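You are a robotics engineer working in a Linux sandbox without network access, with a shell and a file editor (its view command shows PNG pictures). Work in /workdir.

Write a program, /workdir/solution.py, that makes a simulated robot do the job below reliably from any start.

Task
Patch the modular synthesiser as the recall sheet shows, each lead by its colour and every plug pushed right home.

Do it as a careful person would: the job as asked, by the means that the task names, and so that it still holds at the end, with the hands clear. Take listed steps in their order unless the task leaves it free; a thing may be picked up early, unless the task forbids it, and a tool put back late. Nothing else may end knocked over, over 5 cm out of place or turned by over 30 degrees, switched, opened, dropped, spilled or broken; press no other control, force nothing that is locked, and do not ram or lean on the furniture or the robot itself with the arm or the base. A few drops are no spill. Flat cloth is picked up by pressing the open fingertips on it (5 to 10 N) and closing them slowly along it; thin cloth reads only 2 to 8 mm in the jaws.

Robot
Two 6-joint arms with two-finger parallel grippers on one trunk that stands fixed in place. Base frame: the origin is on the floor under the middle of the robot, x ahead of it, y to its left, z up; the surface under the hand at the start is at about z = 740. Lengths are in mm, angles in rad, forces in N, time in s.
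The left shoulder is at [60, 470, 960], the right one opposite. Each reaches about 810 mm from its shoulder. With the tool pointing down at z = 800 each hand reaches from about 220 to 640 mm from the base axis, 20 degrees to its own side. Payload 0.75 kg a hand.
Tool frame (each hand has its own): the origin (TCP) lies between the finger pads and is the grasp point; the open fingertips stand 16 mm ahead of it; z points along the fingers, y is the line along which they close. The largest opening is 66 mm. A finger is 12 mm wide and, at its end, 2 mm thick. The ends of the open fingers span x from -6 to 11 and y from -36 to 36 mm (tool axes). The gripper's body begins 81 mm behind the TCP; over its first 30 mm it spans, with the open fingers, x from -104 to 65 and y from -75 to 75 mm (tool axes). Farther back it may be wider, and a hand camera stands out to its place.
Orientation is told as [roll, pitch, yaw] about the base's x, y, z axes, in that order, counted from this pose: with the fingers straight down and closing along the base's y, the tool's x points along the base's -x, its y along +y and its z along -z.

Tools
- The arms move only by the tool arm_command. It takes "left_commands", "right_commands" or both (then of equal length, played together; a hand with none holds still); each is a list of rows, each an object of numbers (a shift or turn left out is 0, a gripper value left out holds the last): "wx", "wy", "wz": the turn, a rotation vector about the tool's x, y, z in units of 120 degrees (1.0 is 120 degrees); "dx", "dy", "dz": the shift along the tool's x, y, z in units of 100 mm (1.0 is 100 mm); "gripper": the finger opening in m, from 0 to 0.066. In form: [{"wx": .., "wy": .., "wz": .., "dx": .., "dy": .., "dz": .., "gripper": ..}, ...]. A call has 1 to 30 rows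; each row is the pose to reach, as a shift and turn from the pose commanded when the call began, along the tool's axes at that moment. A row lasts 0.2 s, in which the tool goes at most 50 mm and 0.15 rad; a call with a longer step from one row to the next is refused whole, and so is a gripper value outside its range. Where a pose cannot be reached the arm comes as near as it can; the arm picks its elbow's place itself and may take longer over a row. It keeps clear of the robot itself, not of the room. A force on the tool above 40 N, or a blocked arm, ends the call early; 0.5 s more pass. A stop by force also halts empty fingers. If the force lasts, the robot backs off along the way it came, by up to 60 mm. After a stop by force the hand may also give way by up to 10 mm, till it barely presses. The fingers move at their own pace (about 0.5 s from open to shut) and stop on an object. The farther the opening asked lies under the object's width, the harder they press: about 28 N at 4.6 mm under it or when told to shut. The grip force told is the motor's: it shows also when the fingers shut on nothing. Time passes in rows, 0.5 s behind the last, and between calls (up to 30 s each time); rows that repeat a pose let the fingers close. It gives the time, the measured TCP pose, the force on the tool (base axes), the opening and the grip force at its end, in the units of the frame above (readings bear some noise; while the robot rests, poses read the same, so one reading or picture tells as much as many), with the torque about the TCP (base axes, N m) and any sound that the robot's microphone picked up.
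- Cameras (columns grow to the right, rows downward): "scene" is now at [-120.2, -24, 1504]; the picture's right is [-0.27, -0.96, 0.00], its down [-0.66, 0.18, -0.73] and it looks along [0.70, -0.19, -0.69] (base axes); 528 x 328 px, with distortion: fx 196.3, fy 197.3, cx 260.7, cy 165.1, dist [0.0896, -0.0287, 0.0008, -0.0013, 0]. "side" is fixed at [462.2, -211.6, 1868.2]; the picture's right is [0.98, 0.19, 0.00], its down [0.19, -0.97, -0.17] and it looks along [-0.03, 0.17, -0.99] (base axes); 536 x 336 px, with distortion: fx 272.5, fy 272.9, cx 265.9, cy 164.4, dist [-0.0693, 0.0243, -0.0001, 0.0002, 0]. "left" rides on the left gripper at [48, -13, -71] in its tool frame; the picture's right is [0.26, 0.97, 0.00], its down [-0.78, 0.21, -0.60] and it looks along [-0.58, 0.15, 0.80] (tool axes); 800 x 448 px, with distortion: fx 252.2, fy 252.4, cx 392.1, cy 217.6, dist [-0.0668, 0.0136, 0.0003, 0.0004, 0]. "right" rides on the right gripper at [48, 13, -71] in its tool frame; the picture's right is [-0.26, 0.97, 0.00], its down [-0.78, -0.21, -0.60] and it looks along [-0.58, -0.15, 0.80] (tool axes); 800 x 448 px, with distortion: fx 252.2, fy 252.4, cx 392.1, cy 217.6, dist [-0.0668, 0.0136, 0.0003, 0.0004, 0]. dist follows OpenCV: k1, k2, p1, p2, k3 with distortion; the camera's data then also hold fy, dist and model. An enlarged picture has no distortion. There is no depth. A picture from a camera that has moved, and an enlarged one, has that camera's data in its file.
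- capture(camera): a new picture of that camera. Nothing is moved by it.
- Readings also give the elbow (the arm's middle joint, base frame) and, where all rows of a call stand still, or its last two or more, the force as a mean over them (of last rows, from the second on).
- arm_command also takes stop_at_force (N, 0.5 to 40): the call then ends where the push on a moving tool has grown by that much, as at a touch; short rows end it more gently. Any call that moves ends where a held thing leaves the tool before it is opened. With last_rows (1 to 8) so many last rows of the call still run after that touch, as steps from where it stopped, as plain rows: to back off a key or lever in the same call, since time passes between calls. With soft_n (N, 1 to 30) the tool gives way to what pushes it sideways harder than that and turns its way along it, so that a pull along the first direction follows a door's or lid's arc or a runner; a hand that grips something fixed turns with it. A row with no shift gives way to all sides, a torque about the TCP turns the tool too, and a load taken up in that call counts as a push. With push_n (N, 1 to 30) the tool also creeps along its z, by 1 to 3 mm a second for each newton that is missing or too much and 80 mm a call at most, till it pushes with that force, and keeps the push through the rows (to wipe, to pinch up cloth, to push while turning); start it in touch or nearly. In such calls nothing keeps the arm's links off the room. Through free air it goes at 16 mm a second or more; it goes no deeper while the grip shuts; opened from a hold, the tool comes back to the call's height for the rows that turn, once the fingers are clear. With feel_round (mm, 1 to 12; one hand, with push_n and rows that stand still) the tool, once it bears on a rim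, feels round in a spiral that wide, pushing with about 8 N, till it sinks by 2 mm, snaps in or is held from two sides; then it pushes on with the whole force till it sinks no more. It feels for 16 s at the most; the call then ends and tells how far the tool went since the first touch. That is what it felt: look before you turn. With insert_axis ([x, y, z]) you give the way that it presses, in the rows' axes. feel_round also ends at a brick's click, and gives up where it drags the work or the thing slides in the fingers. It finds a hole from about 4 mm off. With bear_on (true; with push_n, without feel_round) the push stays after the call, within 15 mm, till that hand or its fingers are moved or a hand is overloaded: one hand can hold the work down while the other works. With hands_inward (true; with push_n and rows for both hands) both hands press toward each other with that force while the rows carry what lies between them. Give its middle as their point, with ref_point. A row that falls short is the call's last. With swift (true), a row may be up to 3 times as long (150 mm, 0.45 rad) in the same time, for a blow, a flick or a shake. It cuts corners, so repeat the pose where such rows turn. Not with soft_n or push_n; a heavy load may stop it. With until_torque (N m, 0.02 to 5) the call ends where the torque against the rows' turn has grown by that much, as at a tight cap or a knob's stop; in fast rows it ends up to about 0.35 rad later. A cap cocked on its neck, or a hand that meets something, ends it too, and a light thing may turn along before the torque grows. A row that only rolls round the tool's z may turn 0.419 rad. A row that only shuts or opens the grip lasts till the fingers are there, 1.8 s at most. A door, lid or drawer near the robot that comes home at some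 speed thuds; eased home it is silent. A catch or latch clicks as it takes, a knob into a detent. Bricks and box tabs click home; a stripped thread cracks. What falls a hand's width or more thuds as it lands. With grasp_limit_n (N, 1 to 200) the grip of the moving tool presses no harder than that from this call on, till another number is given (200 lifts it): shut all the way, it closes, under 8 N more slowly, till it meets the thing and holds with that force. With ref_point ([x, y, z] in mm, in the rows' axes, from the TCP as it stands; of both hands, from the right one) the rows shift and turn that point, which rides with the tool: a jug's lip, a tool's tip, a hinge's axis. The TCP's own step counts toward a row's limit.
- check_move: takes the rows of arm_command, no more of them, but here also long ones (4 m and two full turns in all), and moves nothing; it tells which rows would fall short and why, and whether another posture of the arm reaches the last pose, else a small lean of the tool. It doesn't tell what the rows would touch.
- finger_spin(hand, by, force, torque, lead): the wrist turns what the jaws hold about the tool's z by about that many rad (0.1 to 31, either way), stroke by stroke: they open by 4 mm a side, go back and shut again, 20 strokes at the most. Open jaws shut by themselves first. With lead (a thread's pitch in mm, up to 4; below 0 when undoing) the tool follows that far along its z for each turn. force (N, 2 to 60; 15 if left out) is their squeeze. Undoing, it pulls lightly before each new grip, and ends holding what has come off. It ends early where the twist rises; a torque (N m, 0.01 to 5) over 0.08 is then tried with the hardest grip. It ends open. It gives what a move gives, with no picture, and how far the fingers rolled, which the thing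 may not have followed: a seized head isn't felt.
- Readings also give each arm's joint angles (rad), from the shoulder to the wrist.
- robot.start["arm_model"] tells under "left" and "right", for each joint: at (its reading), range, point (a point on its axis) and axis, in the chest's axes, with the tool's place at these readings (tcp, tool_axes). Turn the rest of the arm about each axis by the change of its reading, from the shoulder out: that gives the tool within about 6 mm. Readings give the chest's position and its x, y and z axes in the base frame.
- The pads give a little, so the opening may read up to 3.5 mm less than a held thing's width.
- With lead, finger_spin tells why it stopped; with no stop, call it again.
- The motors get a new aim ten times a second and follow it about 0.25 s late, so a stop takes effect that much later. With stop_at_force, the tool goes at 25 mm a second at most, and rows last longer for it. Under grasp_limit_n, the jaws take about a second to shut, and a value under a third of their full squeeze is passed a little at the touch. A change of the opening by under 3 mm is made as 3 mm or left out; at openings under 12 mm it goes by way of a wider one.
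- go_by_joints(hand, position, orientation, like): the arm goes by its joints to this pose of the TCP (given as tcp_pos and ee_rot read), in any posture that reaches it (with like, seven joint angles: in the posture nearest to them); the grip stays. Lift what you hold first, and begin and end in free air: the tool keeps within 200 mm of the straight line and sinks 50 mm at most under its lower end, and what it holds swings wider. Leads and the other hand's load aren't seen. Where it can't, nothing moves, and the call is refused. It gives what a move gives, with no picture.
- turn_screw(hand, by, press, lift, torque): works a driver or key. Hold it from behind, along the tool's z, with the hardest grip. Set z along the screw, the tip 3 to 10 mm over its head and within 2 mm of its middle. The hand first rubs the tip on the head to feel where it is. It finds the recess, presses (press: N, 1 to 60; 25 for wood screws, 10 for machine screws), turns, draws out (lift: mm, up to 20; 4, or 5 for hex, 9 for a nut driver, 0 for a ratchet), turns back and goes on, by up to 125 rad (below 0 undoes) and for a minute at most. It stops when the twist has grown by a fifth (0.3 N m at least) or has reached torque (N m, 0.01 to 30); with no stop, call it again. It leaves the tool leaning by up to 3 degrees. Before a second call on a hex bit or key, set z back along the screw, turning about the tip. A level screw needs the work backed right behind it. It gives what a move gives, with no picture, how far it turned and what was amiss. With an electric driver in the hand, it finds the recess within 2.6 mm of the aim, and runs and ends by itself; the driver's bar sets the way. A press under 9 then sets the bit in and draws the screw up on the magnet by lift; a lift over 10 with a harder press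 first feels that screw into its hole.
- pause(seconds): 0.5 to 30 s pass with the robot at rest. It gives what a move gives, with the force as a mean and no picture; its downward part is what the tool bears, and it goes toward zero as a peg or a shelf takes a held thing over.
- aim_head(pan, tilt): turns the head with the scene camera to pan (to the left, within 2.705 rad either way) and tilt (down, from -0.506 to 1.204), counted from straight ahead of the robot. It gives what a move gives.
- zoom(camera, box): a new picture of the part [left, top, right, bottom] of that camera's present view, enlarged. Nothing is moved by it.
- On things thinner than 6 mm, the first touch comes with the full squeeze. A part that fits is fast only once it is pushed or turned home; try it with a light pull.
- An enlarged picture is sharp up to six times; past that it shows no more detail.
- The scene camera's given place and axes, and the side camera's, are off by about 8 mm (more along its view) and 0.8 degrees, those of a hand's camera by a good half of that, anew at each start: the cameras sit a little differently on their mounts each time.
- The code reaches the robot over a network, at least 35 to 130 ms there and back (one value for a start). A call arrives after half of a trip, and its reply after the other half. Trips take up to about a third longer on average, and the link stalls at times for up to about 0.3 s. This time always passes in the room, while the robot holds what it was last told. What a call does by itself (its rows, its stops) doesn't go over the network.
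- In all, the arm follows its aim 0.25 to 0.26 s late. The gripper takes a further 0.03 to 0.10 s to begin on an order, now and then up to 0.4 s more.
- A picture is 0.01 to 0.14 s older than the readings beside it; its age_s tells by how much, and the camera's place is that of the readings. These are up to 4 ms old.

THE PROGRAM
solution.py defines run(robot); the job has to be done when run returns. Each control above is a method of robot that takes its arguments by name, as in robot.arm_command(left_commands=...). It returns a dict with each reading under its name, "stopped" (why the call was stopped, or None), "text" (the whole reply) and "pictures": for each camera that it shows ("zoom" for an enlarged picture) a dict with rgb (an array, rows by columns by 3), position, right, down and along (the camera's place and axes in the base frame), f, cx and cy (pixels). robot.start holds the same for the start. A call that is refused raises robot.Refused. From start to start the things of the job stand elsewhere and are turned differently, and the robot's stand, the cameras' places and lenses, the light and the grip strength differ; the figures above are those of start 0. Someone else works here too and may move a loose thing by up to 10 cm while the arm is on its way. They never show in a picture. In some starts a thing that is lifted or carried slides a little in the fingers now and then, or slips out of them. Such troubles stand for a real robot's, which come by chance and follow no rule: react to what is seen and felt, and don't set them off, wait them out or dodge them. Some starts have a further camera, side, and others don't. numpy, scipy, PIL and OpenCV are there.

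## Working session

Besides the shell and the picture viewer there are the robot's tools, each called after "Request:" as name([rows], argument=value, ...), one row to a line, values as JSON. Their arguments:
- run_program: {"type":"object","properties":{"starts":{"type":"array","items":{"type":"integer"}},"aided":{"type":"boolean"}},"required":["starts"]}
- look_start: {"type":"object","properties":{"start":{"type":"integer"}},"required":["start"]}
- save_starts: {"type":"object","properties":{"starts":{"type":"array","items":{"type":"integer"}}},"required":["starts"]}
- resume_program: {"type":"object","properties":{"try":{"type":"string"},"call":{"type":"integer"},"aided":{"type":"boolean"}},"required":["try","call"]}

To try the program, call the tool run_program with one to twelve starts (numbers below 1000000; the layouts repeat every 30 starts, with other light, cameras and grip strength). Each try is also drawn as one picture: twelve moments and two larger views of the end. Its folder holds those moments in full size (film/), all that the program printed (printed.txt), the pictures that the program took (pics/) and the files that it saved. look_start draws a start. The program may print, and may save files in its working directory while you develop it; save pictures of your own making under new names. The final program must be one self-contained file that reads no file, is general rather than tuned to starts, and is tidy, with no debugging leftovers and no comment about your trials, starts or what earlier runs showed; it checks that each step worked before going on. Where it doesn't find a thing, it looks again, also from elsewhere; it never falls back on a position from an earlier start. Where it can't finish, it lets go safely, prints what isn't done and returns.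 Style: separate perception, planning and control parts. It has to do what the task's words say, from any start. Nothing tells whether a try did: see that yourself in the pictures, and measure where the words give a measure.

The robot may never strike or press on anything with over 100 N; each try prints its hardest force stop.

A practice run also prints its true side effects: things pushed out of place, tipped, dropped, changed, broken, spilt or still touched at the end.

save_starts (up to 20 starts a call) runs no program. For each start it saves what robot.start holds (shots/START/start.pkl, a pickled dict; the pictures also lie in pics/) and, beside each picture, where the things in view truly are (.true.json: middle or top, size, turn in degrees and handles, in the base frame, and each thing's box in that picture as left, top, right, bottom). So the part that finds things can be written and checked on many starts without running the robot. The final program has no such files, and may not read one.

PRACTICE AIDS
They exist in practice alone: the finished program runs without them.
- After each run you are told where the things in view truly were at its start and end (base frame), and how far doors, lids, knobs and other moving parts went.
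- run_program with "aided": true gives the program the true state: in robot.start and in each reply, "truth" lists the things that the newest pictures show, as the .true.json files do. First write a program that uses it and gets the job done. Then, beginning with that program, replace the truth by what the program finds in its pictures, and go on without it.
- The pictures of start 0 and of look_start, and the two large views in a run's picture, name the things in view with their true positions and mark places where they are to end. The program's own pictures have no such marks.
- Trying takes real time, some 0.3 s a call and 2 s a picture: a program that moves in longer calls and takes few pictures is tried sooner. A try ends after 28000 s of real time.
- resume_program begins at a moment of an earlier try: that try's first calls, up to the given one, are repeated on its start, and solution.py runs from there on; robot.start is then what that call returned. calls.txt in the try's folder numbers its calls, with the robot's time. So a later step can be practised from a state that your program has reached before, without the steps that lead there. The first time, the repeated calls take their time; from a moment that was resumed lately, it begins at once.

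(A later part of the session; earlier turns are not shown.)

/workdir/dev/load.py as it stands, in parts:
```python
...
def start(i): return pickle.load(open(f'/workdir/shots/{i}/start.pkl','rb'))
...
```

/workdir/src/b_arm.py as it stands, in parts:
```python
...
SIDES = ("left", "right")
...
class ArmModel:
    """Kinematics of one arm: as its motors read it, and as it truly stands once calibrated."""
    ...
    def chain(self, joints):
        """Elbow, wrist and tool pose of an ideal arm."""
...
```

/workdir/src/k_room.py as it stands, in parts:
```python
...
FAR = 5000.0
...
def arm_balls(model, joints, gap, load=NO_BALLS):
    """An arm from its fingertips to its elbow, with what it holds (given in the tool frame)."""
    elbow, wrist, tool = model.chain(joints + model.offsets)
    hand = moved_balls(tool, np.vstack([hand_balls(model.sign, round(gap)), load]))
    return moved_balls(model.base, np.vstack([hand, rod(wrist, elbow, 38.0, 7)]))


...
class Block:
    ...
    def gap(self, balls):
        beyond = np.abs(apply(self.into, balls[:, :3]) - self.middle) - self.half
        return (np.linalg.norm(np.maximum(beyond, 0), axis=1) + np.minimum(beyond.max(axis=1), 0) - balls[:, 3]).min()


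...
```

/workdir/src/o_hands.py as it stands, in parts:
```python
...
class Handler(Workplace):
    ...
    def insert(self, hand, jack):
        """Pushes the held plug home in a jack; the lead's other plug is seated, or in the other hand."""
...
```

```bash
cd /workdir && cat src/c_view.py src/e_plug.py
```

```text
# --------------------------------------------------------------------------------------------------
# Perception: pictures
# --------------------------------------------------------------------------------------------------

class View:
    """A picture with its lens and the pose of its camera (x right, y down, z along the view)."""

    def __init__(self, picture):
        self.rgb = np.array(picture["rgb"], np.float32, order="C")
        self.size = np.array(self.rgb.shape[1::-1])
        self.focal = np.array([picture["f"], picture.get("fy") or picture["f"]], float)
        self.centre = np.array([picture["cx"], picture["cy"]], float)
        self.bend = np.zeros(5) if picture.get("dist") is None else np.asarray(picture["dist"], float)
        u, _, v = np.linalg.svd(np.c_[picture["right"], picture["down"], picture["along"]])
        self.told = pose(u @ v, picture["position"])
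        self.camera = self.told
        self.joints = None

    @property
    def eye(self):
        return self.camera[:3, 3]

    def project(self, points, camera=None):
        """Pixels of points; those behind the camera land far outside the picture."""
        local = apply(inverse(self.camera if camera is None else camera), points)
        depth = np.maximum(local[..., 2], 1e-3)
        x, y = np.clip(local[..., 0] / depth, -4, 4), np.clip(local[..., 1] / depth, -4, 4)
        k1, k2, p1, p2, k3 = self.bend
        r = np.minimum(x * x + y * y, 5.0)
        gain = 1 + r * (k1 + r * (k2 + r * k3))
        bent = np.stack([x * gain + 2 * p1 * x * y + p2 * (r + 2 * x * x),
                         y * gain + p1 * (r + 2 * y * y) + 2 * p2 * x * y], axis=-1)
        return np.where(local[..., 2:] > 1.0, bent * self.focal + self.centre, -1e4)

    def rays(self, pixels):
        pixels = np.asarray(pixels, float)
        lens = np.array([[self.focal[0], 0, self.centre[0]], [0, self.focal[1], self.centre[1]], [0, 0, 1]])
        flat = cv2.undistortPointsIter(pixels.reshape(-1, 1, 2), lens, self.bend, None, None,
                                       (cv2.TERM_CRITERIA_COUNT, 30, 0)).reshape(-1, 2)
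        return unit(np.c_[flat, np.ones(len(flat))] @ self.camera[:3, :3].T).reshape(pixels.shape[:-1] + (3,))

    def on_level(self, pixels, height):
        rays = self.rays(pixels)
        return self.eye + rays * ((height - self.eye[2]) / np.minimum(rays[..., 2:], -1e-6))

    def shows(self, points, border=0.0):
        pixels = self.project(points)
        return np.all((pixels >= border) & (pixels <= self.size - 1 - border), axis=-1)

    def scale_at(self, point):
        """Pixels to the millimetre at this point."""
        return self.focal[0] / max((point - self.eye) @ self.camera[:3, 2], 1.0)

    def blank(self, frame, half_x, half_y):
        """Blackens a rectangle on the x-y plane of a frame."""
        steps = np.linspace(-1.0, 1.0, 40)
        pixels = self.project(apply(frame, [(x * half_x, y * half_y, 0.0) for x in steps for y in steps]))
        if len(pixels := pixels[pixels[:, 0] > -1e4]):
            cv2.fillConvexPoly(self.rgb, cv2.convexHull(pixels.astype(np.int32)), (0, 0, 0))

    def flatten(self, image, frame, xs, ys):
        """The image as it lies on the x-y plane of a frame; rows follow xs, columns follow ys."""
        grid = np.stack(np.broadcast_arrays(xs[:, None], ys[None, :], 0.0), axis=-1)
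        return sample(image, self.project(apply(frame, grid)))


def sample(image, pixels):
    """Image values at pixels (an array of two or three dimensions); zero outside the image."""
    pixels = np.asarray(pixels, np.float32)
    if pixels.ndim == 2:
        return sample(image, pixels[None])[0]
    return cv2.remap(image, pixels[..., 0], pixels[..., 1], cv2.INTER_LINEAR)


def peak_offset(before, at, after):
    return (after - before) / np.maximum(2 * (2 * at - before - after), 1e-9)


HAND_LENS = {"rgb": np.zeros((448, 800, 3)), "f": 252.3, "cx": 392.1, "cy": 217.6, "dist": [-0.067, 0.014, 0, 0, 0],
             "position": [0, 0, 0], "right": [1, 0, 0], "down": [0, 1, 0], "along": [0, 0, 1]}
HAND_VIEW = View(HAND_LENS)


def zoom_box(camera, points, margin):
    """The part of a hand camera's picture that holds these points, with a margin in mm."""
    pixels, size = HAND_VIEW.project(points, camera), HAND_VIEW.size
    spare = margin * HAND_VIEW.focal[0] / distance(points, camera[:3, 3]).min()
    low, high = np.clip(pixels.min(axis=0) - spare, 0, size), np.clip(pixels.max(axis=0) + spare, 0, size)
    half = size * np.clip(((high - low) / size).max(), 1 / 6, 1.0) / 2
    middle = np.clip((low + high) / 2, half, size - half)
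    return [int(edge) for edge in np.r_[middle - half, middle + half].round()]


# --------------------------------------------------------------------------------------------------
# Perception: colours and plugs
# --------------------------------------------------------------------------------------------------

# hue in degrees, its tolerance, least saturation
HUES = {"red": (-3.0, 12.0, 0.7), "yellow": (-56.0, 9.0, 0.95), "green": (-127.0, 25.0, 0.35),
        "blue": (148.0, 22.0, 0.5), "purple": (85.0, 22.0, 0.33)}
COLOURS = (*HUES, "white")

# A plug's outline: distance from the pin's tip, radius.
PIN_LENGTH, PIN_RADIUS, BARREL_END, BARREL_RADIUS, PLUG_LENGTH = 29.4, 3.0, 61.8, 7.0, 74.0
CABLE_LENGTH, CABLE_BEND = 345.0, 34.0
GOOD_FIT = 0.55  # the least share of a plug's outline that has to lie on edges in the picture
PROFILE = np.array([(0.0, 1.8), (1.5, PIN_RADIUS), (PIN_LENGTH, PIN_RADIUS), (PIN_LENGTH, 6.05), (30.9, BARREL_RADIUS),
                    (BARREL_END, BARREL_RADIUS), (65.6, 4.4), (PLUG_LENGTH, 3.3)])


def hue_and_saturation(logs):
    """Hue and saturation from the logarithms of red, green and blue; both are free of brightness."""
    red, blue = logs[..., 0] - logs[..., 1], logs[..., 2] - logs[..., 1]
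    u, v = red - blue / 2, blue * np.sqrt(0.75)
    return np.arctan2(v, u), np.hypot(u, v)


def likeness(rgb, colour):
    """How much pixels look like a lead of this colour, from 0 to 1."""
    angle, saturation = hue_and_saturation(np.log(np.asarray(rgb, np.float32) + 4.0))
    brightest = np.max(rgb, axis=-1)
    if colour == "white":
        return ramp(saturation, 0.3, 0.15) * ramp(brightest, 70.0, 130.0)
    hue, tolerance, least = HUES[colour]
    off = np.abs(wrap(angle - deg(hue))) / deg(tolerance)
    return ramp(off, 1.4, 0.8) * ramp(saturation, 0.8 * least, 1.1 * least) * ramp(brightest, 14.0, 26.0)


@dataclass
class Plug:
    """A plug's pin tip, and its axis from the tip toward the cable."""
    tip: np.ndarray
    axis: np.ndarray

    def at(self, along):
        return self.tip + np.multiply.outer(along, self.axis)

    def moved(self, matrix):
        return Plug(apply(matrix, self.tip), matrix[:3, :3] @ self.axis)

    def varied(self, five):
        """The plug shifted, and tilted about its barrel."""
        axis = unit(basis(self.axis) @ [five[3], five[4], 1.0])
        return Plug(self.at(40.0) + five[:3] - 40.0 * axis, axis)


# Where a plug's outline is traced: along both its sides, and round three rims (distance, radius, facing, angles).
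SIDE_SPOTS = np.r_[np.arange(4.0, 25.0, 3.0), np.arange(32.0, 61.0, 2.4), 62.7, 63.7, 64.7, 68.0, 70.5, 73.0]
RIMS = ((*PROFILE[0], -1, deg([-50, -20, 20, 50])), (*PROFILE[3], -1, deg([-65, -55, -45, -35, 35, 45, 55, 65])),
        (*PROFILE[-1], 1, deg([-45, -15, 15, 45])))
OUTLINE_SPOTS = np.concatenate([SIDE_SPOTS, SIDE_SPOTS] + [np.full(len(rim[3]), rim[0]) for rim in RIMS])
ON_PIN = OUTLINE_SPOTS < PIN_LENGTH


def plug_outline(plug, eye):
    """Points of the plug's outline as seen from the eye, and the outward directions there."""
    along, radius = np.tile(SIDE_SPOTS, 2), np.tile(np.interp(SIDE_SPOTS, *PROFILE.T), 2)
    slope = (np.interp(along + 0.1, *PROFILE.T) - radius) / 0.1
    depth = (plug.tip - eye) @ plug.axis
    away = plug.tip - eye - depth * plug.axis
    cosine = np.clip((slope * (depth + along) - radius) / np.linalg.norm(away), -0.95, 0.95)
    sine = np.sqrt(1 - cosine ** 2) * np.repeat([1, -1], len(SIDE_SPOTS))
    away, side = unit(away), unit(np.cross(plug.axis, away))
    radial = np.outer(cosine, away) + np.outer(sine, side)
    points, outward = [plug.at(along) + radius[:, None] * radial], [radial - np.outer(slope, plug.axis)]
    for rim_along, rim_radius, facing, angles in RIMS:
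        radial = np.outer(np.cos(angles), away * -facing * np.sign(depth + rim_along)) + np.outer(np.sin(angles), side)
        points.append(plug.at(rim_along) + rim_radius * radial)
        normal = np.cross(np.cross(plug.axis, radial), points[-1] - eye)
        outward.append(normal * facing * np.sign(normal @ plug.axis)[:, None])
    return np.vstack(points), unit(np.vstack(outward))


class EdgeFinder:
    """Finds what may be a plug's edges in a view, near those of a guess."""

    def __init__(self, view, colour):
        self.view = view
        self.image = cv2.GaussianBlur(np.sqrt(view.rgb + 4.0), (0, 0), 0.8)
        self.colour = colour
        self.rarity = 0.0 if colour == "white" else 0.8  # walls, paper and pins look white too

    def find(self, plug, reach):
        """For each point of the outline its pixel, its normal, and the offsets (mm) and strengths of some edges."""
        points, outward = plug_outline(plug, self.view.eye)
        pixels = self.view.project(points)
        along = self.view.project(points + 0.1 * np.cross(unit(points - self.view.eye), outward)) - pixels
        along /= np.maximum(np.linalg.norm(along, axis=1, keepdims=True), 1e-9)
        normals = np.c_[along[:, 1], -along[:, 0]]
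        normals *= np.sign(np.sum(normals * (self.view.project(points + 0.1 * outward) - pixels), axis=1))[:, None]
        scale = self.view.scale_at(plug.at(40.0))
        inset, half = max(round(2.6 * scale), 4), math.ceil(2 * max(reach * scale, 2.0))
        steps = np.arange(-half - inset, half + inset + 1) / 2
        lines = pixels[:, None] + steps[None, :, None] * normals[:, None]
        spread = np.where(np.arange(len(points)) < 2 * len(SIDE_SPOTS), 0.5, 0.2)[:, None, None] * scale * along[:, None]
        profile = np.mean([sample(self.image, lines + share * spread) for share in (-1.5, -0.5, 0.5, 1.5)], axis=0)

        def beside(values, offset):
            return values[:, inset + offset:len(steps) - inset + offset]

        step = np.linalg.norm(beside(profile, 2) - beside(profile, -2), axis=2)
        like = likeness(np.maximum(profile ** 2 - 4.0, 0.0), self.colour)
        inside, outside = np.maximum(beside(like, -inset), beside(like, -inset // 2)), beside(like, max(inset // 2, 4))
        unlike_inside, unlike_outside = 1.0 - self.rarity * inside, 1.0 - self.rarity * outside
        fitting = np.select([ON_PIN[:, None], OUTLINE_SPOTS[:, None] == PLUG_LENGTH],
                            [0.6 * unlike_inside * unlike_outside, 0.6 * inside], (0.3 + 0.7 * inside) * unlike_outside)
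        peaks = (step[:, 1:-1] >= step[:, :-2]) & (step[:, 1:-1] > step[:, 2:])
        strength = (ramp(step, 0.25, 1.2) * fitting)[:, 1:-1] * peaks * self.view.shows(points, 3.0)[:, None]
        places = steps[inset + 1:-inset - 1] + peak_offset(step[:, :-2], step[:, 1:-1], step[:, 2:]).clip(-1, 1) / 2
        best = np.argsort(-strength, axis=1)[:, :5]
        return pixels, normals / scale, np.take_along_axis(places, best, 1) / scale, np.take_along_axis(strength, best, 1)


def linearised(plug, errors):
    """The errors of a plug, and their slopes along its five freedoms."""
    now = errors(plug)
    return now, np.array([(errors(plug.varied(step)) - now) / step.sum() for step in np.diag([0.01] * 3 + [0.0002] * 2)]).T


def fit_plug(view, colour, guess, prior, reaches=(4.0, 3.0, 1.5), with_pin=True):
    """Draws a guess onto the plug's edges; returns the plug and the share of its outline that lies on edges."""
    finder, plug, counted = EdgeFinder(view, colour), guess, ~ON_PIN | with_pin
    finest = max(0.11, 0.35 / view.scale_at(plug.at(40.0)))
    for reach in reaches:
        pixels, normals, offsets, strengths = finder.find(plug, reach)
        strengths *= counted[:, None]
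        _, slopes = linearised(plug, lambda p: np.sum((view.project(plug_outline(p, view.eye)[0]) - pixels) * normals, axis=1))
        misfit, pulls = linearised(plug, prior)
        stiffness = pulls.T @ pulls
        scatter = np.linalg.cholesky(np.linalg.inv(slopes.T @ slopes / len(slopes) / (0.25 * reach) ** 2 + stiffness))
        moves = np.random.default_rng(0).normal(size=(150, 5)) @ scatter.T * np.linspace(0.0, 1.3, 150)[:, None]
        for noise in np.r_[np.geomspace(max(0.1 * reach, finest), finest, 6), finest, finest]:
            support = strengths * np.exp(-0.5 * ((offsets - (moves @ slopes.T)[..., None]) / (1.5 * noise)) ** 2)
            weights = support / (support.sum(axis=2, keepdims=True) + 0.08) / (1.5 * noise) ** 2
            moves = np.linalg.solve((slopes.T * weights.sum(axis=2)[:, None]) @ slopes + stiffness,
                                    ((weights * offsets).sum(axis=2) @ slopes - misfit @ pulls)[..., None])[..., 0]
        best = np.argmax(np.log(support.sum(axis=2) + 0.08).sum(axis=1) - 0.5 * ((moves @ pulls.T + misfit) ** 2).sum(axis=1))
        plug = plug.varied(moves[best])
    shown = view.shows(plug_outline(plug, view.eye)[0], 3.0) & counted
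    return plug, ramp(support[best].sum(axis=1), 0.03, 0.2).sum() / max(shown.sum(), counted.sum() / 2)


def plug_pattern():
    """Spots round a plug's barrel (along, across) and how their colour speaks for or against it."""
    parts = [(np.arange(33, 60, 3.7), (-4.5, -1.5, 1.5, 4.5), 1.0), (np.arange(64, 84, 3), (0,), 0.3),
             (np.arange(32, 62, 5), (-10.5, 10.5), -0.8), (np.arange(68, 82, 4), (-7.5, 7.5), -0.3),
             ((18, 21.5, 25), (-5.5, 5.5), -0.4), ((10, 15, 20, 25), (0,), -0.2)]
    spots = [(along - 45.0, across, weight / len(alongs) / len(acrosses))
             for alongs, acrosses, weight in parts for along in alongs for across in acrosses]
    return np.array(spots)[:, :2], np.array(spots)[:, 2]


def sketch_plugs(view, colour, frame, half_x, half_y):
    """Rough plugs that lie on the x-y plane of a frame, found by their colour; the likeliest first."""
    xs, ys = np.arange(-half_x, half_x), np.arange(-half_y, half_y)
    flat = view.flatten(likeness(view.rgb, colour).astype(np.float32), frame, xs, ys)
    thick = cv2.blur(flat, (7, 7)) - 0.7 * cv2.blur(flat, (41, 41))
    places = np.argwhere(thick[::2, ::2] > 0.3) * 2
    places = places[np.argsort(-thick[tuple(places.T)])[:4000]]
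    if not len(places):
        return []
    flat, (spots, weights), angles = cv2.GaussianBlur(flat, (0, 0), 1.0), plug_pattern(), deg(np.arange(0, 360, 7.5))
    merits = np.array([sample(flat, (places[:, None] + spots @ turn_z(-angle)[:2, :2])[..., ::-1]) @ weights for angle in angles])
    found, best = [], merits.max(axis=0)
    while best.max() > 0.8 and len(found) < 4:
        place, angle = places[np.argmax(best)], angles[np.argmax(merits[:, np.argmax(best)])]
        axis = frame[:3, :3] @ heading(angle)
        found.append(Plug(apply(frame, [*(place + [xs[0], ys[0]]), 0.0]) - 45.0 * axis, axis))
        best[(np.abs((places - place) @ turn_z(angle)[:2, :2]) < [35.0, 11.0]).all(axis=1)] = 0.0
    return found


def near_guess(guess, shift, tilt):
    """A prior that holds a plug's barrel within about so many mm, and its axis within so many rad, of a guess."""
    return lambda plug: np.r_[(plug.at(45.0) - guess.at(45.0)) / shift, (plug.axis - guess.axis) / tilt]


def in_fingers(tool, held, shift, tilt):
    """A prior that holds a plug midway between the fingers, and near a given place in the tool frame."""
    def errors(plug):
        plug = plug.moved(into)
        return np.r_[(plug.at(spot) - held.at(spot) * [1, 0, 1]) / [shift, 0.5, shift],
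                     (plug.axis - held.axis * [1, 0, 1]) / [tilt, 0.012, tilt]]
    into, spot = inverse(tool), grip_spot(held)
    return errors


def grip_spot(held):
    """How far from its tip the fingers hold a plug that is given in the tool frame."""
    return held.tip[0] / -held.axis[0]


def lying_plugs(view, colour, middle, half):
    """The plugs of a colour that lie on the desk within so many mm (x, y) of a place."""
    plugs = []
    for guess in sketch_plugs(view, colour, pose(place=[*middle[:2], TABLE_Z + BARREL_RADIUS]), *half):
        plug, share = fit_plug(view, colour, guess, near_guess(guess, np.array([5.0, 5.0, 1.0]), np.array([0.2, 0.2, 0.04])))
        if share > GOOD_FIT:
            plugs.append(plug)
    return plugs


def outline_kernels():
    """Weights over a plug's picture (1 mm cells) for edges along it, for edges across it, and for its colour."""
    along, across = np.mgrid[-3:88, -9:10].astype(float)
    radius = np.interp(along, *PROFILE.T, left=-9.0, right=2.6)
    side, barrel = np.exp(-(np.abs(across) - radius) ** 2), (along > 33) & (along < 62) & (np.abs(across) < 5)
    ends = np.exp(-(along - PIN_LENGTH) ** 2) * (np.abs(across) < 7) + np.exp(-along ** 2) * (np.abs(across) < 3)
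    return side / side.sum(), 0.4 * ends / ends.sum() - 0.5 * barrel / barrel.sum(), 0.6 * barrel / barrel.sum()


def outlined_plugs(view, colour, guess, doubt):
    """Rough plugs round a guess, found by their edges; the likeliest first."""
    side = unit(np.cross(guess.at(45.0) - view.eye, guess.axis))
    frame = pose(np.c_[guess.axis, side, np.cross(guess.axis, side)], guess.at(45.0))
    image = cv2.GaussianBlur(view.rgb, (0, 0), max(0.4 * view.scale_at(guess.at(45.0)), 0.5))
    images = np.sqrt(image + 4.0), likeness(image, colour).astype(np.float32)
    sizes = np.exp(np.linspace(-1, 1, 5) * min(doubt / distance(view.eye, guess.at(45.0)), 0.4))
    reach, kernels, found = round(1.6 * doubt + 6), outline_kernels(), []
    xs, ys = np.arange(-48.0 - reach, 43.0 + reach), np.arange(-9.0 - reach, 10.0 + reach)
    for angle, size in itertools.product(deg(np.linspace(-1, 1, 11) * (12.0 + doubt / 2)), sizes):
        turned = frame @ pose(turn_z(angle))
        flat, like = (view.flatten(image, turned, size * xs, size * ys) for image in images)
        layers = [ramp(np.linalg.norm(np.gradient(flat, axis=axis), axis=2), 0.1, 0.6) for axis in (1, 0)] + [like]
        merits = sum(cv2.matchTemplate(layer.astype(np.float32), kernel.astype(np.float32), cv2.TM_CCORR)
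                     for layer, kernel in zip(layers, kernels))
        spot = np.subtract(np.unravel_index(np.argmax(merits), merits.shape), reach)
        barrel = view.eye + (apply(turned, [*size * spot, 0.0]) - view.eye) / size
        found.append((merits.max(), Plug(barrel - 45.0 * turned[:3, 0], turned[:3, 0])))
    plugs = []
    for _, plug in sorted(found, key=lambda item: -item[0]):
        if all(distance(plug.at(45.0), other.at(45.0)) > 8.0 for other in plugs):
            plugs.append(plug)
    return plugs[:4]


def find_plug(view, colour, guess, doubt):
    """The plug within about so many mm of a guess, and how well it fits."""
    plug, share = fit_plug(view, colour, guess, near_guess(guess, doubt, 0.03 * doubt))
    if share > 0.8 or (share > GOOD_FIT and doubt < 5.0):
        return plug, share
    fits = [fit_plug(view, colour, rough, near_guess(rough, doubt, 0.4), (5.0, 4.0, 3.0, 1.5))
            for rough in outlined_plugs(view, colour, guess, doubt)]
    return max([(plug, share + 0.03)] + fits, key=lambda fit: fit[1])


def standing_plug(view, colour, mouth):
    """The plug of this colour that stands in a jack, home or not; None if it does not show there."""
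    fits = []
    for proud in (0.0, 6.0, 12.0, 18.0, 24.0):
        guess = Plug(mouth + (proud - PIN_LENGTH) * UP, UP)
        fits.append(fit_plug(view, colour, guess, near_guess(guess, np.array([0.7, 0.7, 4.0]), 0.02), (4.0, 1.5), False))
    plug, share = max(fits, key=lambda fit: fit[1])
    note(f"standing {colour} {share:.2f}", plug.at(PIN_LENGTH) - mouth, np.degrees(plug.axis[:2]))
    return plug if share > GOOD_FIT else None


def lead_marks(view, colours, middle, half):
    """Where each lead lies on the desk, as points, and for each pair the area in which the second lies across the first."""
    frame, (xs, ys) = pose(place=[*middle[:2], TABLE_Z + 4.0]), (np.arange(-size, size) for size in half)
    masks = {colour: (view.flatten(likeness(view.rgb, colour).astype(np.float32), frame, xs, ys) > 0.5).astype(np.uint8)
             for colour in colours}
    disc = cv2.getStructuringElement(cv2.MORPH_ELLIPSE, (15, 15))
    bridged = {colour: cv2.morphologyEx(mask, cv2.MORPH_CLOSE, disc) for colour, mask in masks.items()}
    points = {colour: apply(frame, np.insert(np.argwhere(mask[::2, ::2]) * 2.0 - half, 2, 0.0, axis=1))
              for colour, mask in masks.items()}
    return points, collections.Counter({(under, over): int((bridged[under] & masks[over]).sum())
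                                        for under, over in itertools.permutations(colours, 2)})


def moved_panel(view, panel, seated):
    """The panel's new frame, if its free jacks and seated plugs fit another place clearly better than the known one."""
    rings = apply(panel, find_rings(view, panel, 200.0, 300.0, 1.0, 0.55) * [1, 1, 0])
    free = [jack for jack in range(len(JACKS)) if jack not in seated]
    frames = np.array([panel] + [pose(axes, ring - axes @ JACKS[jack]) for yaw in deg(np.arange(-40.0, 40.0, 1.5))
                                 for axes in [panel[:3, :3] @ turn_z(yaw)] for ring in rings for jack in free])
    if len(rings) < 2:
        return None
    places = np.einsum("fij,nj->fni", frames[:, :3, :3], JACKS) + frames[:, None, :3, 3]
    gaps = distance(places[:, free, None], rings)
    merits = ramp(gaps.min(axis=2), 7.0, 4.0).sum(axis=1)
    for jack, colour in seated.items():
        merits += likeness(sample(view.rgb, view.project(places[:, jack] + 16.0 * UP)), colour)
    best = np.argmax(merits)
    rivals = merits[distance(places, places[best]).max(axis=1) > 25.0]
    jacks, found = np.nonzero(gaps[best] < 5.0)
    note(f"panel check {merits[0]:.1f} best {merits[best]:.1f} rival {rivals.max(initial=0):.1f} rings {len(jacks)}", (frames[best] - panel)[:3, 3])
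    if len(jacks) < 2 or merits[best] < max(merits[0] + 2.5, rivals.max(initial=0.0) + 1.5):
        return None
    known, seen = JACKS[free][jacks], rings[found]
    yaw = np.angle(np.vdot((known - known.mean(axis=0)) @ [1, 1j, 0], (seen - seen.mean(axis=0)) @ [1, 1j, 0]))
    return pose(turn_z(yaw), seen.mean(axis=0) - turn_z(yaw) @ known.mean(axis=0))
```

```bash
cd /workdir && cat dev/ex18.py; cat dev/dbg.py | head -80; python3 - <<'E'
import pickle
d=pickle.load(open('runs/029_start0/cm.pkl','rb'))
print(len(d))
for s,j,t in d[:12]: print(s,t[:300].replace('\n',' | '))
E
```

```text
def run(robot):
    import re
    w=Patcher(robot); rng=np.random.default_rng(0); out=[]
    for h in w.hands:
        w.rest(*w.hands); n=0
        w.travel({h:h.model.posture(pose(tool_axes(h.model.sign*0.9,0.8,0),[300,0,1060.]))})
        while n<70:
            A=tool_axes(deg(rng.uniform(-30,95))*h.model.sign,deg(rng.uniform(40,62)),deg(rng.uniform(-15,15))); p=np.array([rng.uniform(190,330),rng.uniform(-220,220),935.])
            js=[h.model.posture(pose(A,p-k*4*UP),0.15) for k in range(30)]
            if any(j is None for j in js): continue
            n+=1; t=robot.check_move(**{f'{h.side}_commands':[h.row(j) for j in js]})['text']; out.append((h.side,js,t))
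            if n<3: print(t[:500])
    pickle.dump(out,open('cm.pkl','wb')); print((' '*200+'\n')*6)


import pickle, sys, traceback
np.set_printoptions(precision=1,suppress=True,linewidth=200)
LOG=[]; JOB=[None]; DEPTH=[0]
def now(): return JOB[0].rig.reply['t'] if JOB[0] else 0
def note(*a): print('  '*DEPTH[0]+' '.join(map(str,a)))
def _wrap(cls,name):
    f=getattr(cls,name)
    def g(self,*a,**k):
        JOB[0]=self; d=[x.side if isinstance(x,Hand) else x for x in a if isinstance(x,(Hand,str,int))]
        note(f'>{name}',self.lead,*d,f't={now():.0f} c={NC[0]}'); DEPTH[0]+=1
        try: return f(self,*a,**k)
        finally: DEPTH[0]-=1
    setattr(cls,name,g)
for _n in 'prepare take_stock pick lift hang take hand_over insert patch_lead unplug lay_down reseat inspect recover'.split():
    if hasattr(Patcher,_n): _wrap(Patcher,_n)
NC=[0]; CALLS=[]; _call=Rig.call
def _c(self,name,**k):
    NC[0]+=1; before={h.side:(h.aim,h.joints) for h in self.hands.values()}; r=_call(self,name,**k); CALLS.append((NC[0],name,k,r['text'],before))
    for l in r['text'].split('\n'):
        if 'heard' in l and 'snap' not in l: note('HEARD',l)
        if 'out of reach' in l: note('STOPPED',NC[0],l[:5],l[l.find('(row'):][:120])
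    if r.get('stopped'): note('STOPPED',r['stopped'][:90])
    return r
Rig.call=_c
_look=Rig.look
def _l(self,hand,*a,**k):
    v=_look(self,hand,*a,**k); v.n=len(LOG); fr=sys._getframe(1)
    LOG.append(dict(tag=fr.f_code.co_name,up=fr.f_back.f_code.co_name,t=now(),side=hand.side,tint=hand.tint,view={a:b for a,b in v.__dict__.items() if a!='rgb'},tool=hand.pose,truth=self.reply.get('truth'))); return v
Rig.look=_l
_find=find_plug
def find_plug(view,colour,guess,doubt):
    p,s=_find(view,colour,guess,doubt); LOG[view.n].update(colour=colour,guess=(guess.tip,guess.axis),doubt=doubt,plug=(p.tip,p.axis),share=s)
    if LOG[view.n]['tag']!='check_grip': note(f'fit#{view.n} {s:.2f}',p.at(45.)-guess.at(45.),f'{np.degrees(angle_between(p.axis,guess.axis)):.1f}')
    return p,s
def stash(w): pickle.dump(dict(P=w.room.panel,S=w.room.sheet,patch=w.patch,err={h.side:h.model.errors for h in w.hands},tint={h.side:h.tint for h in w.hands}),open('cal.pkl','wb'))
def snapshot(w,tag):
    for cam in ('side','scene'):
        try: v=View(next(iter(w.rig.robot.capture(camera=cam)['pictures'].values())))
        except Exception: continue
        p=np.r_[w.room.panel[:2,3],900.]; c=v.project(p); half=v.size*min(300*v.scale_at(p)/v.size[1],1)/2*1.5; half=np.minimum(half,v.size/2); c=np.clip(c,half,v.size-half)
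        z=View(next(iter(w.rig.robot.zoom(camera=cam,box=[int(a) for a in np.r_[c-half,c+half]])['pictures'].values()))); NC[0]+=2
        LOG.append(dict(tag='snap',what=tag,t=now(),cam=cam,view={a:b for a,b in z.__dict__.items() if a!='rgb'},tint=1.0))
def run(robot):
    w=Patcher(robot)
    try: w.work(); print('END',now())
    except Exception as e:
        print('FAILED',now(),repr(e),[f'{f.name}:{f.lineno}' for f in traceback.extract_tb(e.__traceback__) if f.name!='g'][-6:])
    finally:
        if w.room.sheet is not None: stash(w); snapshot(w,'end')
        pickle.dump(LOG,open('log.pkl','wb')); pickle.dump(CALLS,open('calls.pkl','wb')); print((' '*200+'\n')*12+f'seated {len(w.room.seated)} t {now()}')
140
left left hand would fall short: row 23, 24, 25, 26, 27, 28, 29, 30 (row 23: the arm would meet the robot's body; short by 3.0 mm and 0.0 rad; no clear posture reaches the last pose from here; it does with the tool turned by [-0.244, 0.349, -0.314] rad about the base axes)
left every row is in reach
left left hand would fall short: row 30 (row 30: the arm would meet the robot's body; short by 7.0 mm and 0.0 rad; no clear posture reaches the last pose from here; it does with the tool turned by [-0.087, 0.105, -0.227] rad about the base axes)
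left every row is in reach
left left hand would fall short: row 28, 29, 30 (row 28: the arm would meet the robot's body; short by 6.0 mm and 0.0 rad; no clear posture reaches the last pose from here; it does with the tool turned by [0.035, 0.227, -0.122] rad about the base axes)
left left hand would fall short: row 22, 23, 24, 25, 26, 27, 28, 29, 30 (row 22: the arm would meet the robot's body; short by 5.0 mm and 0.0 rad; no clear posture reaches the last pose from here)
left left hand would fall short: row 30 (row 30: the arm would meet the robot's body; short by 3.0 mm and 0.0 rad; no clear posture reaches the last pose from here; it does with the tool turned by [-0.105, 0.192, -0.157] rad about the base axes)
left left hand would fall short: row 27, 28, 29, 30 (row 27: the arm would meet the robot's body; short by 6.0 mm and 0.0 rad; no clear posture reaches the last pose from here; it does with the tool turned by [-0.122, 0.367, -0.349] rad about the base axes)
left every row is in reach
left every row is in reach
left every row is in reach
left every row is in reach
```

```bash
cd /workdir && cat dev/load.py; cat > tmp/cm.py <<'E'
import sys; sys.path.insert(0,'.')
from dev.load import *
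import pickle,re
d=pickle.load(open('runs/029_start0/cm.pkl','rb'))
st=pickle.load(open('shots/0/start.pkl','rb'))
M={s:ArmModel(s,st) for s in SIDES}
stand=Block((-FAR,-FAR,0),(200,FAR,835))
rows=[]
for s,js,t in d:
    m=re.search(r'\(row (\d+): ([^;]*); short by ([\d.]+)',t)
    k=int(m.group(1))-1 if m else None
    if m and 'body' not in m.group(2): print('other',m.group(2)); continue
    j=js[k if k is not None else -1]
    b=arm_balls(M[s],j,66); e,w,T=M[s].chain(j)
    g=[stand.gap(b[i:i+1]) for i in range(len(b))]; i=int(np.argmin(g))
    rows.append((k is not None,min(g),s,k,float(m.group(3)) if m else 0,i,b[i].round(),T[:3,3].round(),np.degrees(np.arctan2(T[1,2],T[0,2])).round(),np.degrees(np.arccos(-T[2,2])).round()))
for r in sorted(rows,key=lambda r:(r[0],r[1])):
    if r[0] or r[1]<25: print(int(r[0]),f'{r[1]:.1f}',*r[2:])
E
python3 tmp/cm.py
```

```text
note=lambda *a:None
import glob, pickle, sys, time, json
for _f in sorted(glob.glob('/workdir/src/*.py')): exec(compile(open(_f).read(),_f,'exec'))
np.set_printoptions(precision=2,suppress=True,linewidth=200)
def start(i): return pickle.load(open(f'/workdir/shots/{i}/start.pkl','rb'))
def rundir(n):
    a=str(n).split('.'); return sorted(glob.glob(f'/workdir/runs/{int(a[0]):03d}_start{a[1] if len(a)>1 else "*"}'))[0]
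def pic(f):
    d=json.load(open(f[:-4]+'.json')); d['rgb']=cv2.imread(f)[...,::-1]; return View(d)
def pics(n,pat='*'): return sorted(glob.glob(rundir(n)+f'/pics/{pat}.png'),key=lambda f:int(f.split('/')[-1].split('_')[0]))
def save(name,im): cv2.imwrite('/workdir/tmp/'+name,np.clip(im,0,255).astype(np.uint8)[...,::-1] if im.ndim==3 else np.clip(im,0,255).astype(np.uint8))
def logged(n):
    L=pickle.load(open(rundir(n)+'/log.pkl','rb')); fs=pics(n); J=[json.load(open(f[:-4]+'.json')) for f in fs]; k=0
    for l in L:
        for j in range(k,len(J)):
            if distance(J[j]['position'],l['view']['told'][:3,3])<0.2 and abs(J[j]['f']-l['view']['focal'][0])<0.2: l['file']=fs[j]; k=j+1; break
    return L
def asview(l):
    v=View.__new__(View); v.__dict__.update(l['view']); v.rgb=np.ascontiguousarray(cv2.imread(l['file'])[...,::-1].astype(np.float32)/l['tint'],np.float32); return v
def drawplug(v,plug,im=None,col=(0,255,0)):
    im=np.clip(v.rgb*1.3,0,255).astype(np.uint8).copy() if im is None else im
    for u in v.project(plug_outline(plug,v.eye)[0]):
        if np.all(np.abs(u)<5000): cv2.circle(im,(int(round(u[0]*8)),int(round(u[1]*8))),10,col,-1,cv2.LINE_AA,3)
    return im
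def unwarp(v,plug,res=8):
    c=plug.at(40.); side=unit(np.cross(plug.axis,c-v.eye)); F=pose(np.c_[side,plug.axis,np.cross(side,plug.axis)],plug.tip)
    return v.flatten(v.rgb,F,np.arange(-10,10,1/res),np.arange(-5,85,1/res))
other the arm can't take that pose from this posture
other the arm can't take that pose from this posture
0 -24.9 right None 0 39 [193. -52. 828.  18.] [ 278. -109.  819.] -30.0 54.0
0 -24.4 left None 0 39 [194.  -6. 825.  18.] [280.  49. 819.] 28.0 56.0
0 -23.4 right None 0 39 [191.  37. 830.  18.] [293.  41. 819.] 7.0 53.0
0 -23.1 right None 0 39 [ 195. -221.  823.   18.] [ 297. -212.  819.] 9.0 57.0
0 -22.3 left None 0 39 [191. -26. 831.  18.] [268. -93. 819.] -43.0 52.0
0 -21.6 right None 0 39 [184. -57. 831.  18.] [286. -58. 819.] 13.0 54.0
0 -16.4 right None 0 39 [202.  43. 831.  18.] [296.  83. 819.] 29.0 52.0
0 -15.0 right None 0 23 [198.  77. 834.  14.] [271. 104. 819.] 53.0 55.0
0 -14.6 left None 0 39 [203. -19. 836.  18.] [284. -80. 819.] -49.0 51.0
0 -13.2 left None 0 39 [197.  89. 840.  18.] [295.  63. 819.] -27.0 49.0
0 -12.3 left None 0 39 [203.  25. 840.  18.] [299.  -6. 819.] -18.0 47.0
0 -11.1 right None 0 39 [201. -15. 842.  18.] [301. -26. 819.] 2.0 47.0
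0 -11.0 left None 0 39 [207. -40. 832.  18.] [ 281. -111.  819.] -45.0 51.0
0 -10.8 right None 0 39 [ 207. -142.  825.   18.] [ 308. -160.  819.] 1.0 57.0
0 -10.1 left None 0 18 [202. 185. 835.  12.] [248. 145. 819.] -84.0 41.0
0 -9.5 right None 0 39 [ 209. -171.  831.   18.] [ 303. -210.  819.] -20.0 52.0
0 -6.0 right None 0 39 [ 195. -125.  847.   18.] [ 275. -184.  819.] -28.0 44.0
0 -5.3 left None 0 39 [196.  -1. 848.  18.] [281.  51. 819.] 26.0 43.0
0 -5.1 left None 0 39 [211. -97. 841.  18.] [ 270. -179.  819.] -58.0 46.0
0 -2.8 left None 0 39 [214.  17. 842.  18.] [313.   5. 819.] -9.0 46.0
0 -2.7 right None 0 39 [207. 133. 849.  18.] [285. 194. 819.] 50.0 44.0
0 -2.6 right None 0 39 [215. 124. 837.  18.] [269. 210. 819.] 69.0 50.0
0 -1.2 right None 0 39 [214.  96. 844.  18.] [309.  66. 819.] -11.0 45.0
0 -1.1 left None 0 39 [217. 138. 820.  18.] [318. 117. 819.] -19.0 59.0
0 -0.4 right None 0 39 [218. -81. 833.  18.] [306. -29. 819.] 34.0 51.0
0 -0.1 right None 0 39 [ 178. -188.  853.   18.] [ 275. -179.  819.] 12.0 40.0
0 0.3 left None 0 22 [212. -80. 842.  14.] [ 260. -139.  819.] -87.0 50.0
0 1.6 left None 0 39 [220. -49. 833.  18.] [321. -63. 819.] -9.0 51.0
0 2.0 right None 0 19 [ 211. -199.  844.   12.] [ 257. -163.  819.] 91.0 42.0
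0 4.1 right None 0 39 [219. -34. 847.  18.] [317. -43. 819.] -3.0 43.0
0 4.2 right None 0 29 [209. -19. 853.  16.] [315.   4. 819.] -19.0 56.0
0 4.3 right None 0 39 [ 222. -148.  825.   18.] [ 315. -103.  819.] 31.0 56.0
0 6.0 right None 0 39 [222.  29. 845.  18.] [298.  93. 819.] 49.0 45.0
0 6.7 right None 0 39 [225. -28. 824.  18.] [328. -31. 819.] 4.0 57.0
0 7.4 left None 0 39 [225. -29. 821.  18.] [324. -57. 819.] -22.0 58.0
0 7.6 left None 0 22 [216. 144. 849.  14.] [273.  98. 819.] -79.0 47.0
0 7.7 right None 0 39 [226.   0. 836.  18.] [305.  63. 819.] 42.0 49.0
0 8.2 right None 0 39 [221. -84. 851.  18.] [319. -92. 819.] 10.0 43.0
0 8.6 left None 0 29 [215. -31. 854.  16.] [323. -18. 819.] -23.0 54.0
0 8.8 left None 0 39 [227. 139. 837.  18.] [327. 121. 819.] -18.0 49.0
0 13.4 left None 0 39 [230. 253. 845.  18.] [316. 203. 819.] -30.0 44.0
0 13.4 left None 0 39 [230. -57. 843.  18.] [ 319. -103.  819.] -30.0 45.0
0 14.1 left None 0 29 [220.  26. 858.  16.] [324.  -0. 819.] -49.0 60.0
0 17.5 left None 0 18 [228. 154. 845.  12.] [279. 127. 819.] -82.0 41.0
0 18.4 left None 0 22 [ 230. -154.  846.   14.] [ 301. -179.  819.] -59.0 50.0
0 19.3 left None 0 18 [230. 119. 843.  12.] [284.  94. 819.] -78.0 45.0
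0 24.0 left None 0 22 [233.  75. 853.  14.] [290.  30. 819.] -82.0 53.0
0 24.2 right None 0 23 [ 233. -167.  855.   14.] [ 294. -132.  819.] 74.0 49.0
1 -29.8 left 29 7.0 39 [188.  98. 813.  18.] [286.  66. 819.] -18.0 62.0
1 -21.3 right 26 6.0 39 [191. 105. 832.  18.] [263. 179. 831.] 50.0 59.0
1 -12.4 left 25 6.0 10 [ 192. -135.  829.    6.] [ 226. -153.  835.] -95.0 57.0
1 -12.3 right 27 6.0 14 [197. -37. 830.   9.] [235.  -7. 827.] -14.0 46.0
1 -12.0 left 28 6.0 18 [186.  98. 835.  12.] [213. 155. 823.] 25.0 44.0
1 -11.7 right 28 5.0 11 [193. -38. 829.   6.] [231. -31. 823.] 91.0 54.0
1 -11.7 right 28 6.0 14 [ 185. -237.  832.    9.] [ 211. -197.  823.] 0.0 41.0
1 -10.3 left 27 7.0 10 [193.  59. 831.   6.] [222.  86. 827.] -35.0 50.0
1 -10.3 left 26 7.0 10 [195. 173. 831.   6.] [202. 212. 831.] 6.0 52.0
1 -10.2 right 23 6.0 39 [181.  31. 843.  18.] [284.  30. 843.] 3.0 59.0
1 -10.2 left 27 6.0 14 [191. -60. 834.   9.] [237. -48. 827.] -41.0 47.0
1 -9.9 left 26 6.0 14 [ 193. -170.  834.    9.] [ 241. -174.  831.] -54.0 44.0
1 -9.6 right 22 7.0 39 [ 113. -121.  843.   18.] [ 216. -114.  847.] 4.0 61.0
1 -9.3 left 23 3.0 39 [182. 117. 844.  18.] [242.  33. 843.] -59.0 59.0
1 -9.3 right 26 4.0 15 [193.  -5. 835.   9.] [231. -35. 831.] 16.0 48.0
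1 -9.0 right 22 7.0 39 [ 150. -110.  844.   18.] [250. -89. 847.] 17.0 61.0
1 -8.8 left 24 7.0 39 [ 136. -100.  844.   18.] [ 238. -115.  839.] -9.0 56.0
1 -8.6 left 26 3.0 10 [197.  -0. 830.   6.] [217.  34. 831.] -10.0 44.0
1 -8.5 right 28 4.0 18 [ 188. -151.  838.   12.] [ 224. -101.  823.] 14.0 40.0
1 -8.5 right 25 6.0 39 [ 146. -111.  844.   18.] [ 244. -144.  835.] -14.0 54.0
1 -8.5 right 26 5.0 15 [201. -93. 833.   9.] [ 240. -122.  831.] 17.0 50.0
1 -8.5 right 26 5.0 10 [ 191. -218.  833.    6.] [ 216. -187.  831.] -22.0 41.0
1 -8.4 left 27 5.0 10 [198.  36. 831.   6.] [222.  66. 827.] -26.0 49.0
1 -8.3 left 25 6.0 39 [174. 133. 845.  18.] [272. 102. 835.] -22.0 54.0
1 -8.2 right 22 6.0 39 [141.  50. 845.  18.] [244.  49. 847.] 5.0 60.0
1 -8.2 left 27 6.0 39 [169.  17. 845.  18.] [269.  34. 827.] 9.0 49.0
1 -7.8 left 27 6.0 39 [152.  18. 845.  18.] [251.  39. 827.] 9.0 49.0
1 -7.7 left 28 5.0 39 [176.  59. 845.  18.] [276.  49. 823.] -13.0 47.0
1 -7.7 left 25 6.0 18 [191. 129. 839.  12.] [250. 151. 835.] -18.0 52.0
1 -7.6 left 28 4.0 18 [ 190. -109.  839.   12.] [241. -75. 823.] -11.0 44.0
1 -7.6 right 23 6.0 39 [163. -70. 845.  18.] [265. -54. 843.] 21.0 60.0
1 -7.5 right 23 5.0 39 [ 159. -124.  845.   18.] [234. -54. 843.] 45.0 57.0
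1 -7.4 left 28 5.0 39 [173. 149. 846.  18.] [270. 176. 823.] 12.0 46.0
1 -7.2 right 26 4.0 18 [196.  94. 840.  12.] [214. 155. 831.] 32.0 50.0
1 -7.2 right 27 4.0 15 [188.  33. 837.   9.] [231.  12. 827.] 33.0 42.0
1 -7.0 right 29 4.0 19 [190.  78. 840.  12.] [242.  47. 819.] 18.0 42.0
1 -6.9 left 29 3.0 18 [198. -64. 840.  12.] [250. -34. 819.] -19.0 42.0
1 -6.8 right 24 5.0 39 [149.  75. 846.  18.] [252.  69. 839.] 5.0 56.0
1 -6.6 left 23 5.0 7 [192.   5. 832.   4.] [192. -29. 843.] -7.0 53.0
1 -6.6 right 21 4.0 39 [117.  95. 846.  18.] [216. 124. 851.] 22.0 62.0
1 -6.4 right 26 5.0 19 [190.  74. 841.  12.] [250.  54. 831.] 23.0 48.0
1 -6.4 right 29 5.0 19 [206.  54. 833.  12.] [263.  30. 819.] 19.0 43.0
1 -6.4 left 21 4.0 39 [156. 121. 847.  18.] [257. 138. 851.] 7.0 61.0
1 -6.3 left 24 4.0 11 [194. 192. 835.   6.] [217. 160. 839.] 14.0 56.0
1 -6.2 left 23 3.0 39 [169. 215. 847.  18.] [257. 160. 843.] -33.0 57.0
1 -6.2 left 25 4.0 39 [138.  75. 847.  18.] [240.  60. 835.] -15.0 53.0
1 -6.1 left 23 4.0 2 [197.   5. 829.   3.] [214.  34. 843.] -36.0 45.0
1 -6.0 left 22 4.0 2 [181.  37. 832.   3.] [214.  38. 847.] -94.0 46.0
1 -6.0 left 26 3.0 14 [195.  80. 838.   9.] [217. 123. 831.] 5.0 50.0
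1 -5.9 left 24 3.0 19 [196. -12. 841.  12.] [250. -45. 839.] 8.0 56.0
1 -5.8 right 25 4.0 39 [ 162. -244.  847.   18.] [ 254. -200.  835.] 30.0 52.0
1 -5.8 left 22 5.0 2 [193. -70. 832.   3.] [210. -41. 847.] -39.0 53.0
1 -5.8 right 23 5.0 11 [ 191. -113.  835.    6.] [ 206. -149.  843.] -4.0 53.0
1 -5.7 right 25 3.0 39 [ 176. -199.  847.   18.] [ 278. -186.  835.] 15.0 53.0
1 -5.6 left 28 5.0 39 [156. 171. 847.  18.] [245. 216. 823.] 21.0 45.0
1 -5.5 right 25 3.0 14 [ 193. -247.  838.    9.] [ 218. -205.  835.] 4.0 52.0
1 -5.5 left 26 3.0 39 [170. -83. 847.  18.] [ 269. -106.  831.] -13.0 49.0
1 -5.5 right 23 4.0 39 [132. 100. 847.  18.] [220. 153. 843.] 35.0 56.0
1 -5.5 right 23 5.0 7 [197. 142. 834.   4.] [210. 110. 843.] 17.0 56.0
1 -5.5 left 22 3.0 39 [132. -60. 848.  18.] [232. -34. 847.] 8.0 59.0
1 -5.3 right 23 7.0 3 [188. -60. 833.   3.] [205. -90. 843.] 44.0 55.0
1 -5.0 right 21 3.0 39 [167.  57. 848.  18.] [269.  43. 851.] -5.0 60.0
1 -5.0 right 23 6.0 39 [ 172. -190.  848.   18.] [205. -92. 843.] 84.0 58.0
1 -4.8 right 26 4.0 39 [147. 114. 848.  18.] [241. 150. 831.] 35.0 51.0
1 -4.7 left 29 3.0 39 [173. -77. 848.  18.] [271. -89. 819.] -21.0 44.0
1 -4.6 right 25 3.0 39 [166. -91. 848.  18.] [261. -53. 835.] 35.0 53.0
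1 -4.4 left 22 5.0 2 [190.  25. 834.   3.] [205.  55. 847.] -37.0 55.0
1 -3.9 right 28 4.0 39 [ 157. -155.  849.   18.] [ 257. -154.  823.] 11.0 45.0
1 -3.9 right 21 4.0 2 [190. -89. 834.   3.] [192. -57. 851.] -7.0 50.0
1 -2.6 left 21 5.0 2 [183.  59. 835.   3.] [202.  86. 851.] -41.0 51.0
1 -2.6 left 21 7.0 2 [179. 122. 835.   3.] [199. 147. 851.] -45.0 54.0
1 -2.5 right 21 7.0 3 [181. 179. 836.   3.] [205. 156. 851.] 55.0 57.0
1 -2.2 right 22 6.0 39 [141.  61. 851.  18.] [207. 140. 847.] 56.0 57.0
1 -1.0 left 21 7.0 2 [170.  88. 837.   3.] [192. 113. 851.] -47.0 41.0
1 -0.2 right 22 7.0 3 [ 174. -109.  838.    3.] [ 191. -140.  847.] 43.0 43.0
1 0.5 left 21 5.0 2 [169. 136. 838.   3.] [202. 146. 851.] -81.0 45.0
1 0.8 right 23 6.0 3 [ 160. -178.  839.    3.] [ 194. -191.  843.] 90.0 50.0
1 0.9 left 20 4.0 2 [178.  75. 839.   3.] [196. 102. 855.] -37.0 50.0
1 3.0 left 22 3.0 2 [167. 147. 841.   3.] [200. 162. 847.] -84.0 43.0
1 3.1 right 21 3.0 3 [172.  55. 841.   3.] [193.  28. 851.] 50.0 48.0
```

```bash
cd /workdir && ls runs | tail -12; ls runs/028_start32; grep -n "STOPPED" runs/02[678]*/printed.txt | cut -c1-220 | head -40; sed -n 1,5p runs/028_start32/calls.txt | cut -c1-300
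```

```text
025_start35
025_start37
026_start31
026_start32
026_start33
026_start35
027_start32
028_start31
028_start32
028_start33
028_start35
029_start0
cal.pkl
calls.txt
film
film.png
log.pkl
pics
printed.txt
solution.py
runs/026_start32/printed.txt:163:    STOPPED stopped in row 9 (right hand): the arm was blocked; the commanded pose is now the measured one
runs/028_start32/printed.txt:58:    STOPPED right hand out of reach, approached as far as the arm can: row 5 (row 5: the arm would meet the robot's body; short by 7.0 mm and 0.0 rad)
runs/028_start32/printed.txt:59:    STOPPED right hand out of reach, approached as far as the arm can: row 1 (row 1: the arm would meet the robot's body; short by 6.0 mm and 0.017 rad)
runs/028_start32/printed.txt:64:    STOPPED right hand out of reach, approached as far as the arm can: row 1 (row 1: the arm would meet the robot's body; short by 8.0 mm and 0.0 rad)
runs/028_start32/printed.txt:65:    STOPPED right hand out of reach, approached as far as the arm can: row 1 (row 1: the arm would meet the robot's body; short by 7.0 mm and 0.0 rad)
runs/028_start32/printed.txt:226:    STOPPED left hand out of reach, approached as far as the arm can: row 1 (row 1: the arm can't take that pose from this posture; short by 0.0 mm and 0.07 rad)
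runs/028_start32/printed.txt:336:    STOPPED left hand out of reach, approached as far as the arm can: row 3 (row 3: the arm would meet the robot's body; short by 3.0 mm and 0.0 rad)
runs/028_start32/printed.txt:337:    STOPPED left hand out of reach, approached as far as the arm can: row 1 (row 1: the arm would meet the robot's body; short by 4.0 mm and 0.0 rad)
runs/028_start32/printed.txt:342:    STOPPED left hand out of reach, approached as far as the arm can: row 1 (row 1: the arm would meet the robot's body; short by 8.0 mm and 0.0 rad)
runs/028_start32/printed.txt:343:    STOPPED left hand out of reach, approached as far as the arm can: row 1 (row 1: the arm would meet the robot's body; short by 7.0 mm and 0.0 rad)
runs/028_start32/printed.txt:345:    STOPPED left hand out of reach, approached as far as the arm can: row 22 (row 22: the arm is stretched; short by 5.0 mm and 0.017 rad)
runs/028_start32/printed.txt:586:    STOPPED right hand out of reach, approached as far as the arm can: row 19 (row 19: the arm would meet the robot's body; short by 6.0 mm and 0.087 rad)
runs/028_start32/printed.txt:691:    STOPPED left hand out of reach, approached as far as the arm can: row 1 (row 1: the arm can't take that pose from this posture; short by 0.0 mm and 0.087 rad)
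runs/028_start33/printed.txt:86:    STOPPED left hand out of reach, approached as far as the arm can: row 1 (row 1: the arm can't take that pose from this posture; short by 0.0 mm and 0.07 rad)
runs/028_start33/printed.txt:168:  STOPPED left hand out of reach, approached as far as the arm can: row 7 (row 7: the arm can't take that pose from this posture; short by 16.0 mm and 0.052 rad)
runs/028_start35/printed.txt:191:    STOPPED right hand out of reach, approached as far as the arm can: row 1 (row 1: the arm can't take that pose from this posture; short by 0.0 mm and 0.07 rad)
runs/028_start35/printed.txt:319:    STOPPED left hand out of reach, approached as far as the arm can: row 4 (row 4: the arm would meet the robot's body; short by 13.0 mm and 0.0 rad)
runs/028_start35/printed.txt:320:    STOPPED left hand out of reach, approached as far as the arm can: row 1 (row 1: the arm would meet the robot's body; short by 5.0 mm and 0.0 rad)
runs/028_start35/printed.txt:325:    STOPPED left hand out of reach, approached as far as the arm can: row 1 (row 1: the arm would meet the robot's body; short by 7.0 mm and 0.0 rad)
runs/028_start35/printed.txt:326:    STOPPED left hand out of reach, approached as far as the arm can: row 1 (row 1: the arm would meet the robot's body; short by 8.0 mm and 0.0 rad)
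runs/028_start35/printed.txt:328:    STOPPED left hand out of reach, approached as far as the arm can: row 1 (row 1: the arm would meet the robot's body; short by 14.0 mm and 0.035 rad)
runs/028_start35/printed.txt:334:    STOPPED left hand out of reach, approached as far as the arm can: row 1 (row 1: the arm would meet the robot's body; short by 13.0 mm and 0.035 rad)
runs/028_start35/printed.txt:339:    STOPPED left hand out of reach, approached as far as the arm can: row 1 (row 1: the arm would meet the robot's body; short by 8.0 mm and 0.0 rad)
runs/028_start35/printed.txt:340:    STOPPED left hand out of reach, approached as far as the arm can: row 1 (row 1: the arm would meet the robot's body; short by 7.0 mm and 0.0 rad)
runs/028_start35/printed.txt:417:    STOPPED right hand out of reach, approached as far as the arm can: row 1 (row 1: the arm can't take that pose from this posture; short by 0.0 mm and 0.052 rad)
runs/028_start35/printed.txt:502:    STOPPED right hand out of reach, approached as far as the arm can: row 1 (row 1: the arm can't take that pose from this posture; short by 0.0 mm and 0.052 rad)
1 2.6 s arm_command
2 4.5 s arm_command
3 4.5 s capture
4 6.7 s arm_command
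5 6.8 s capture
```

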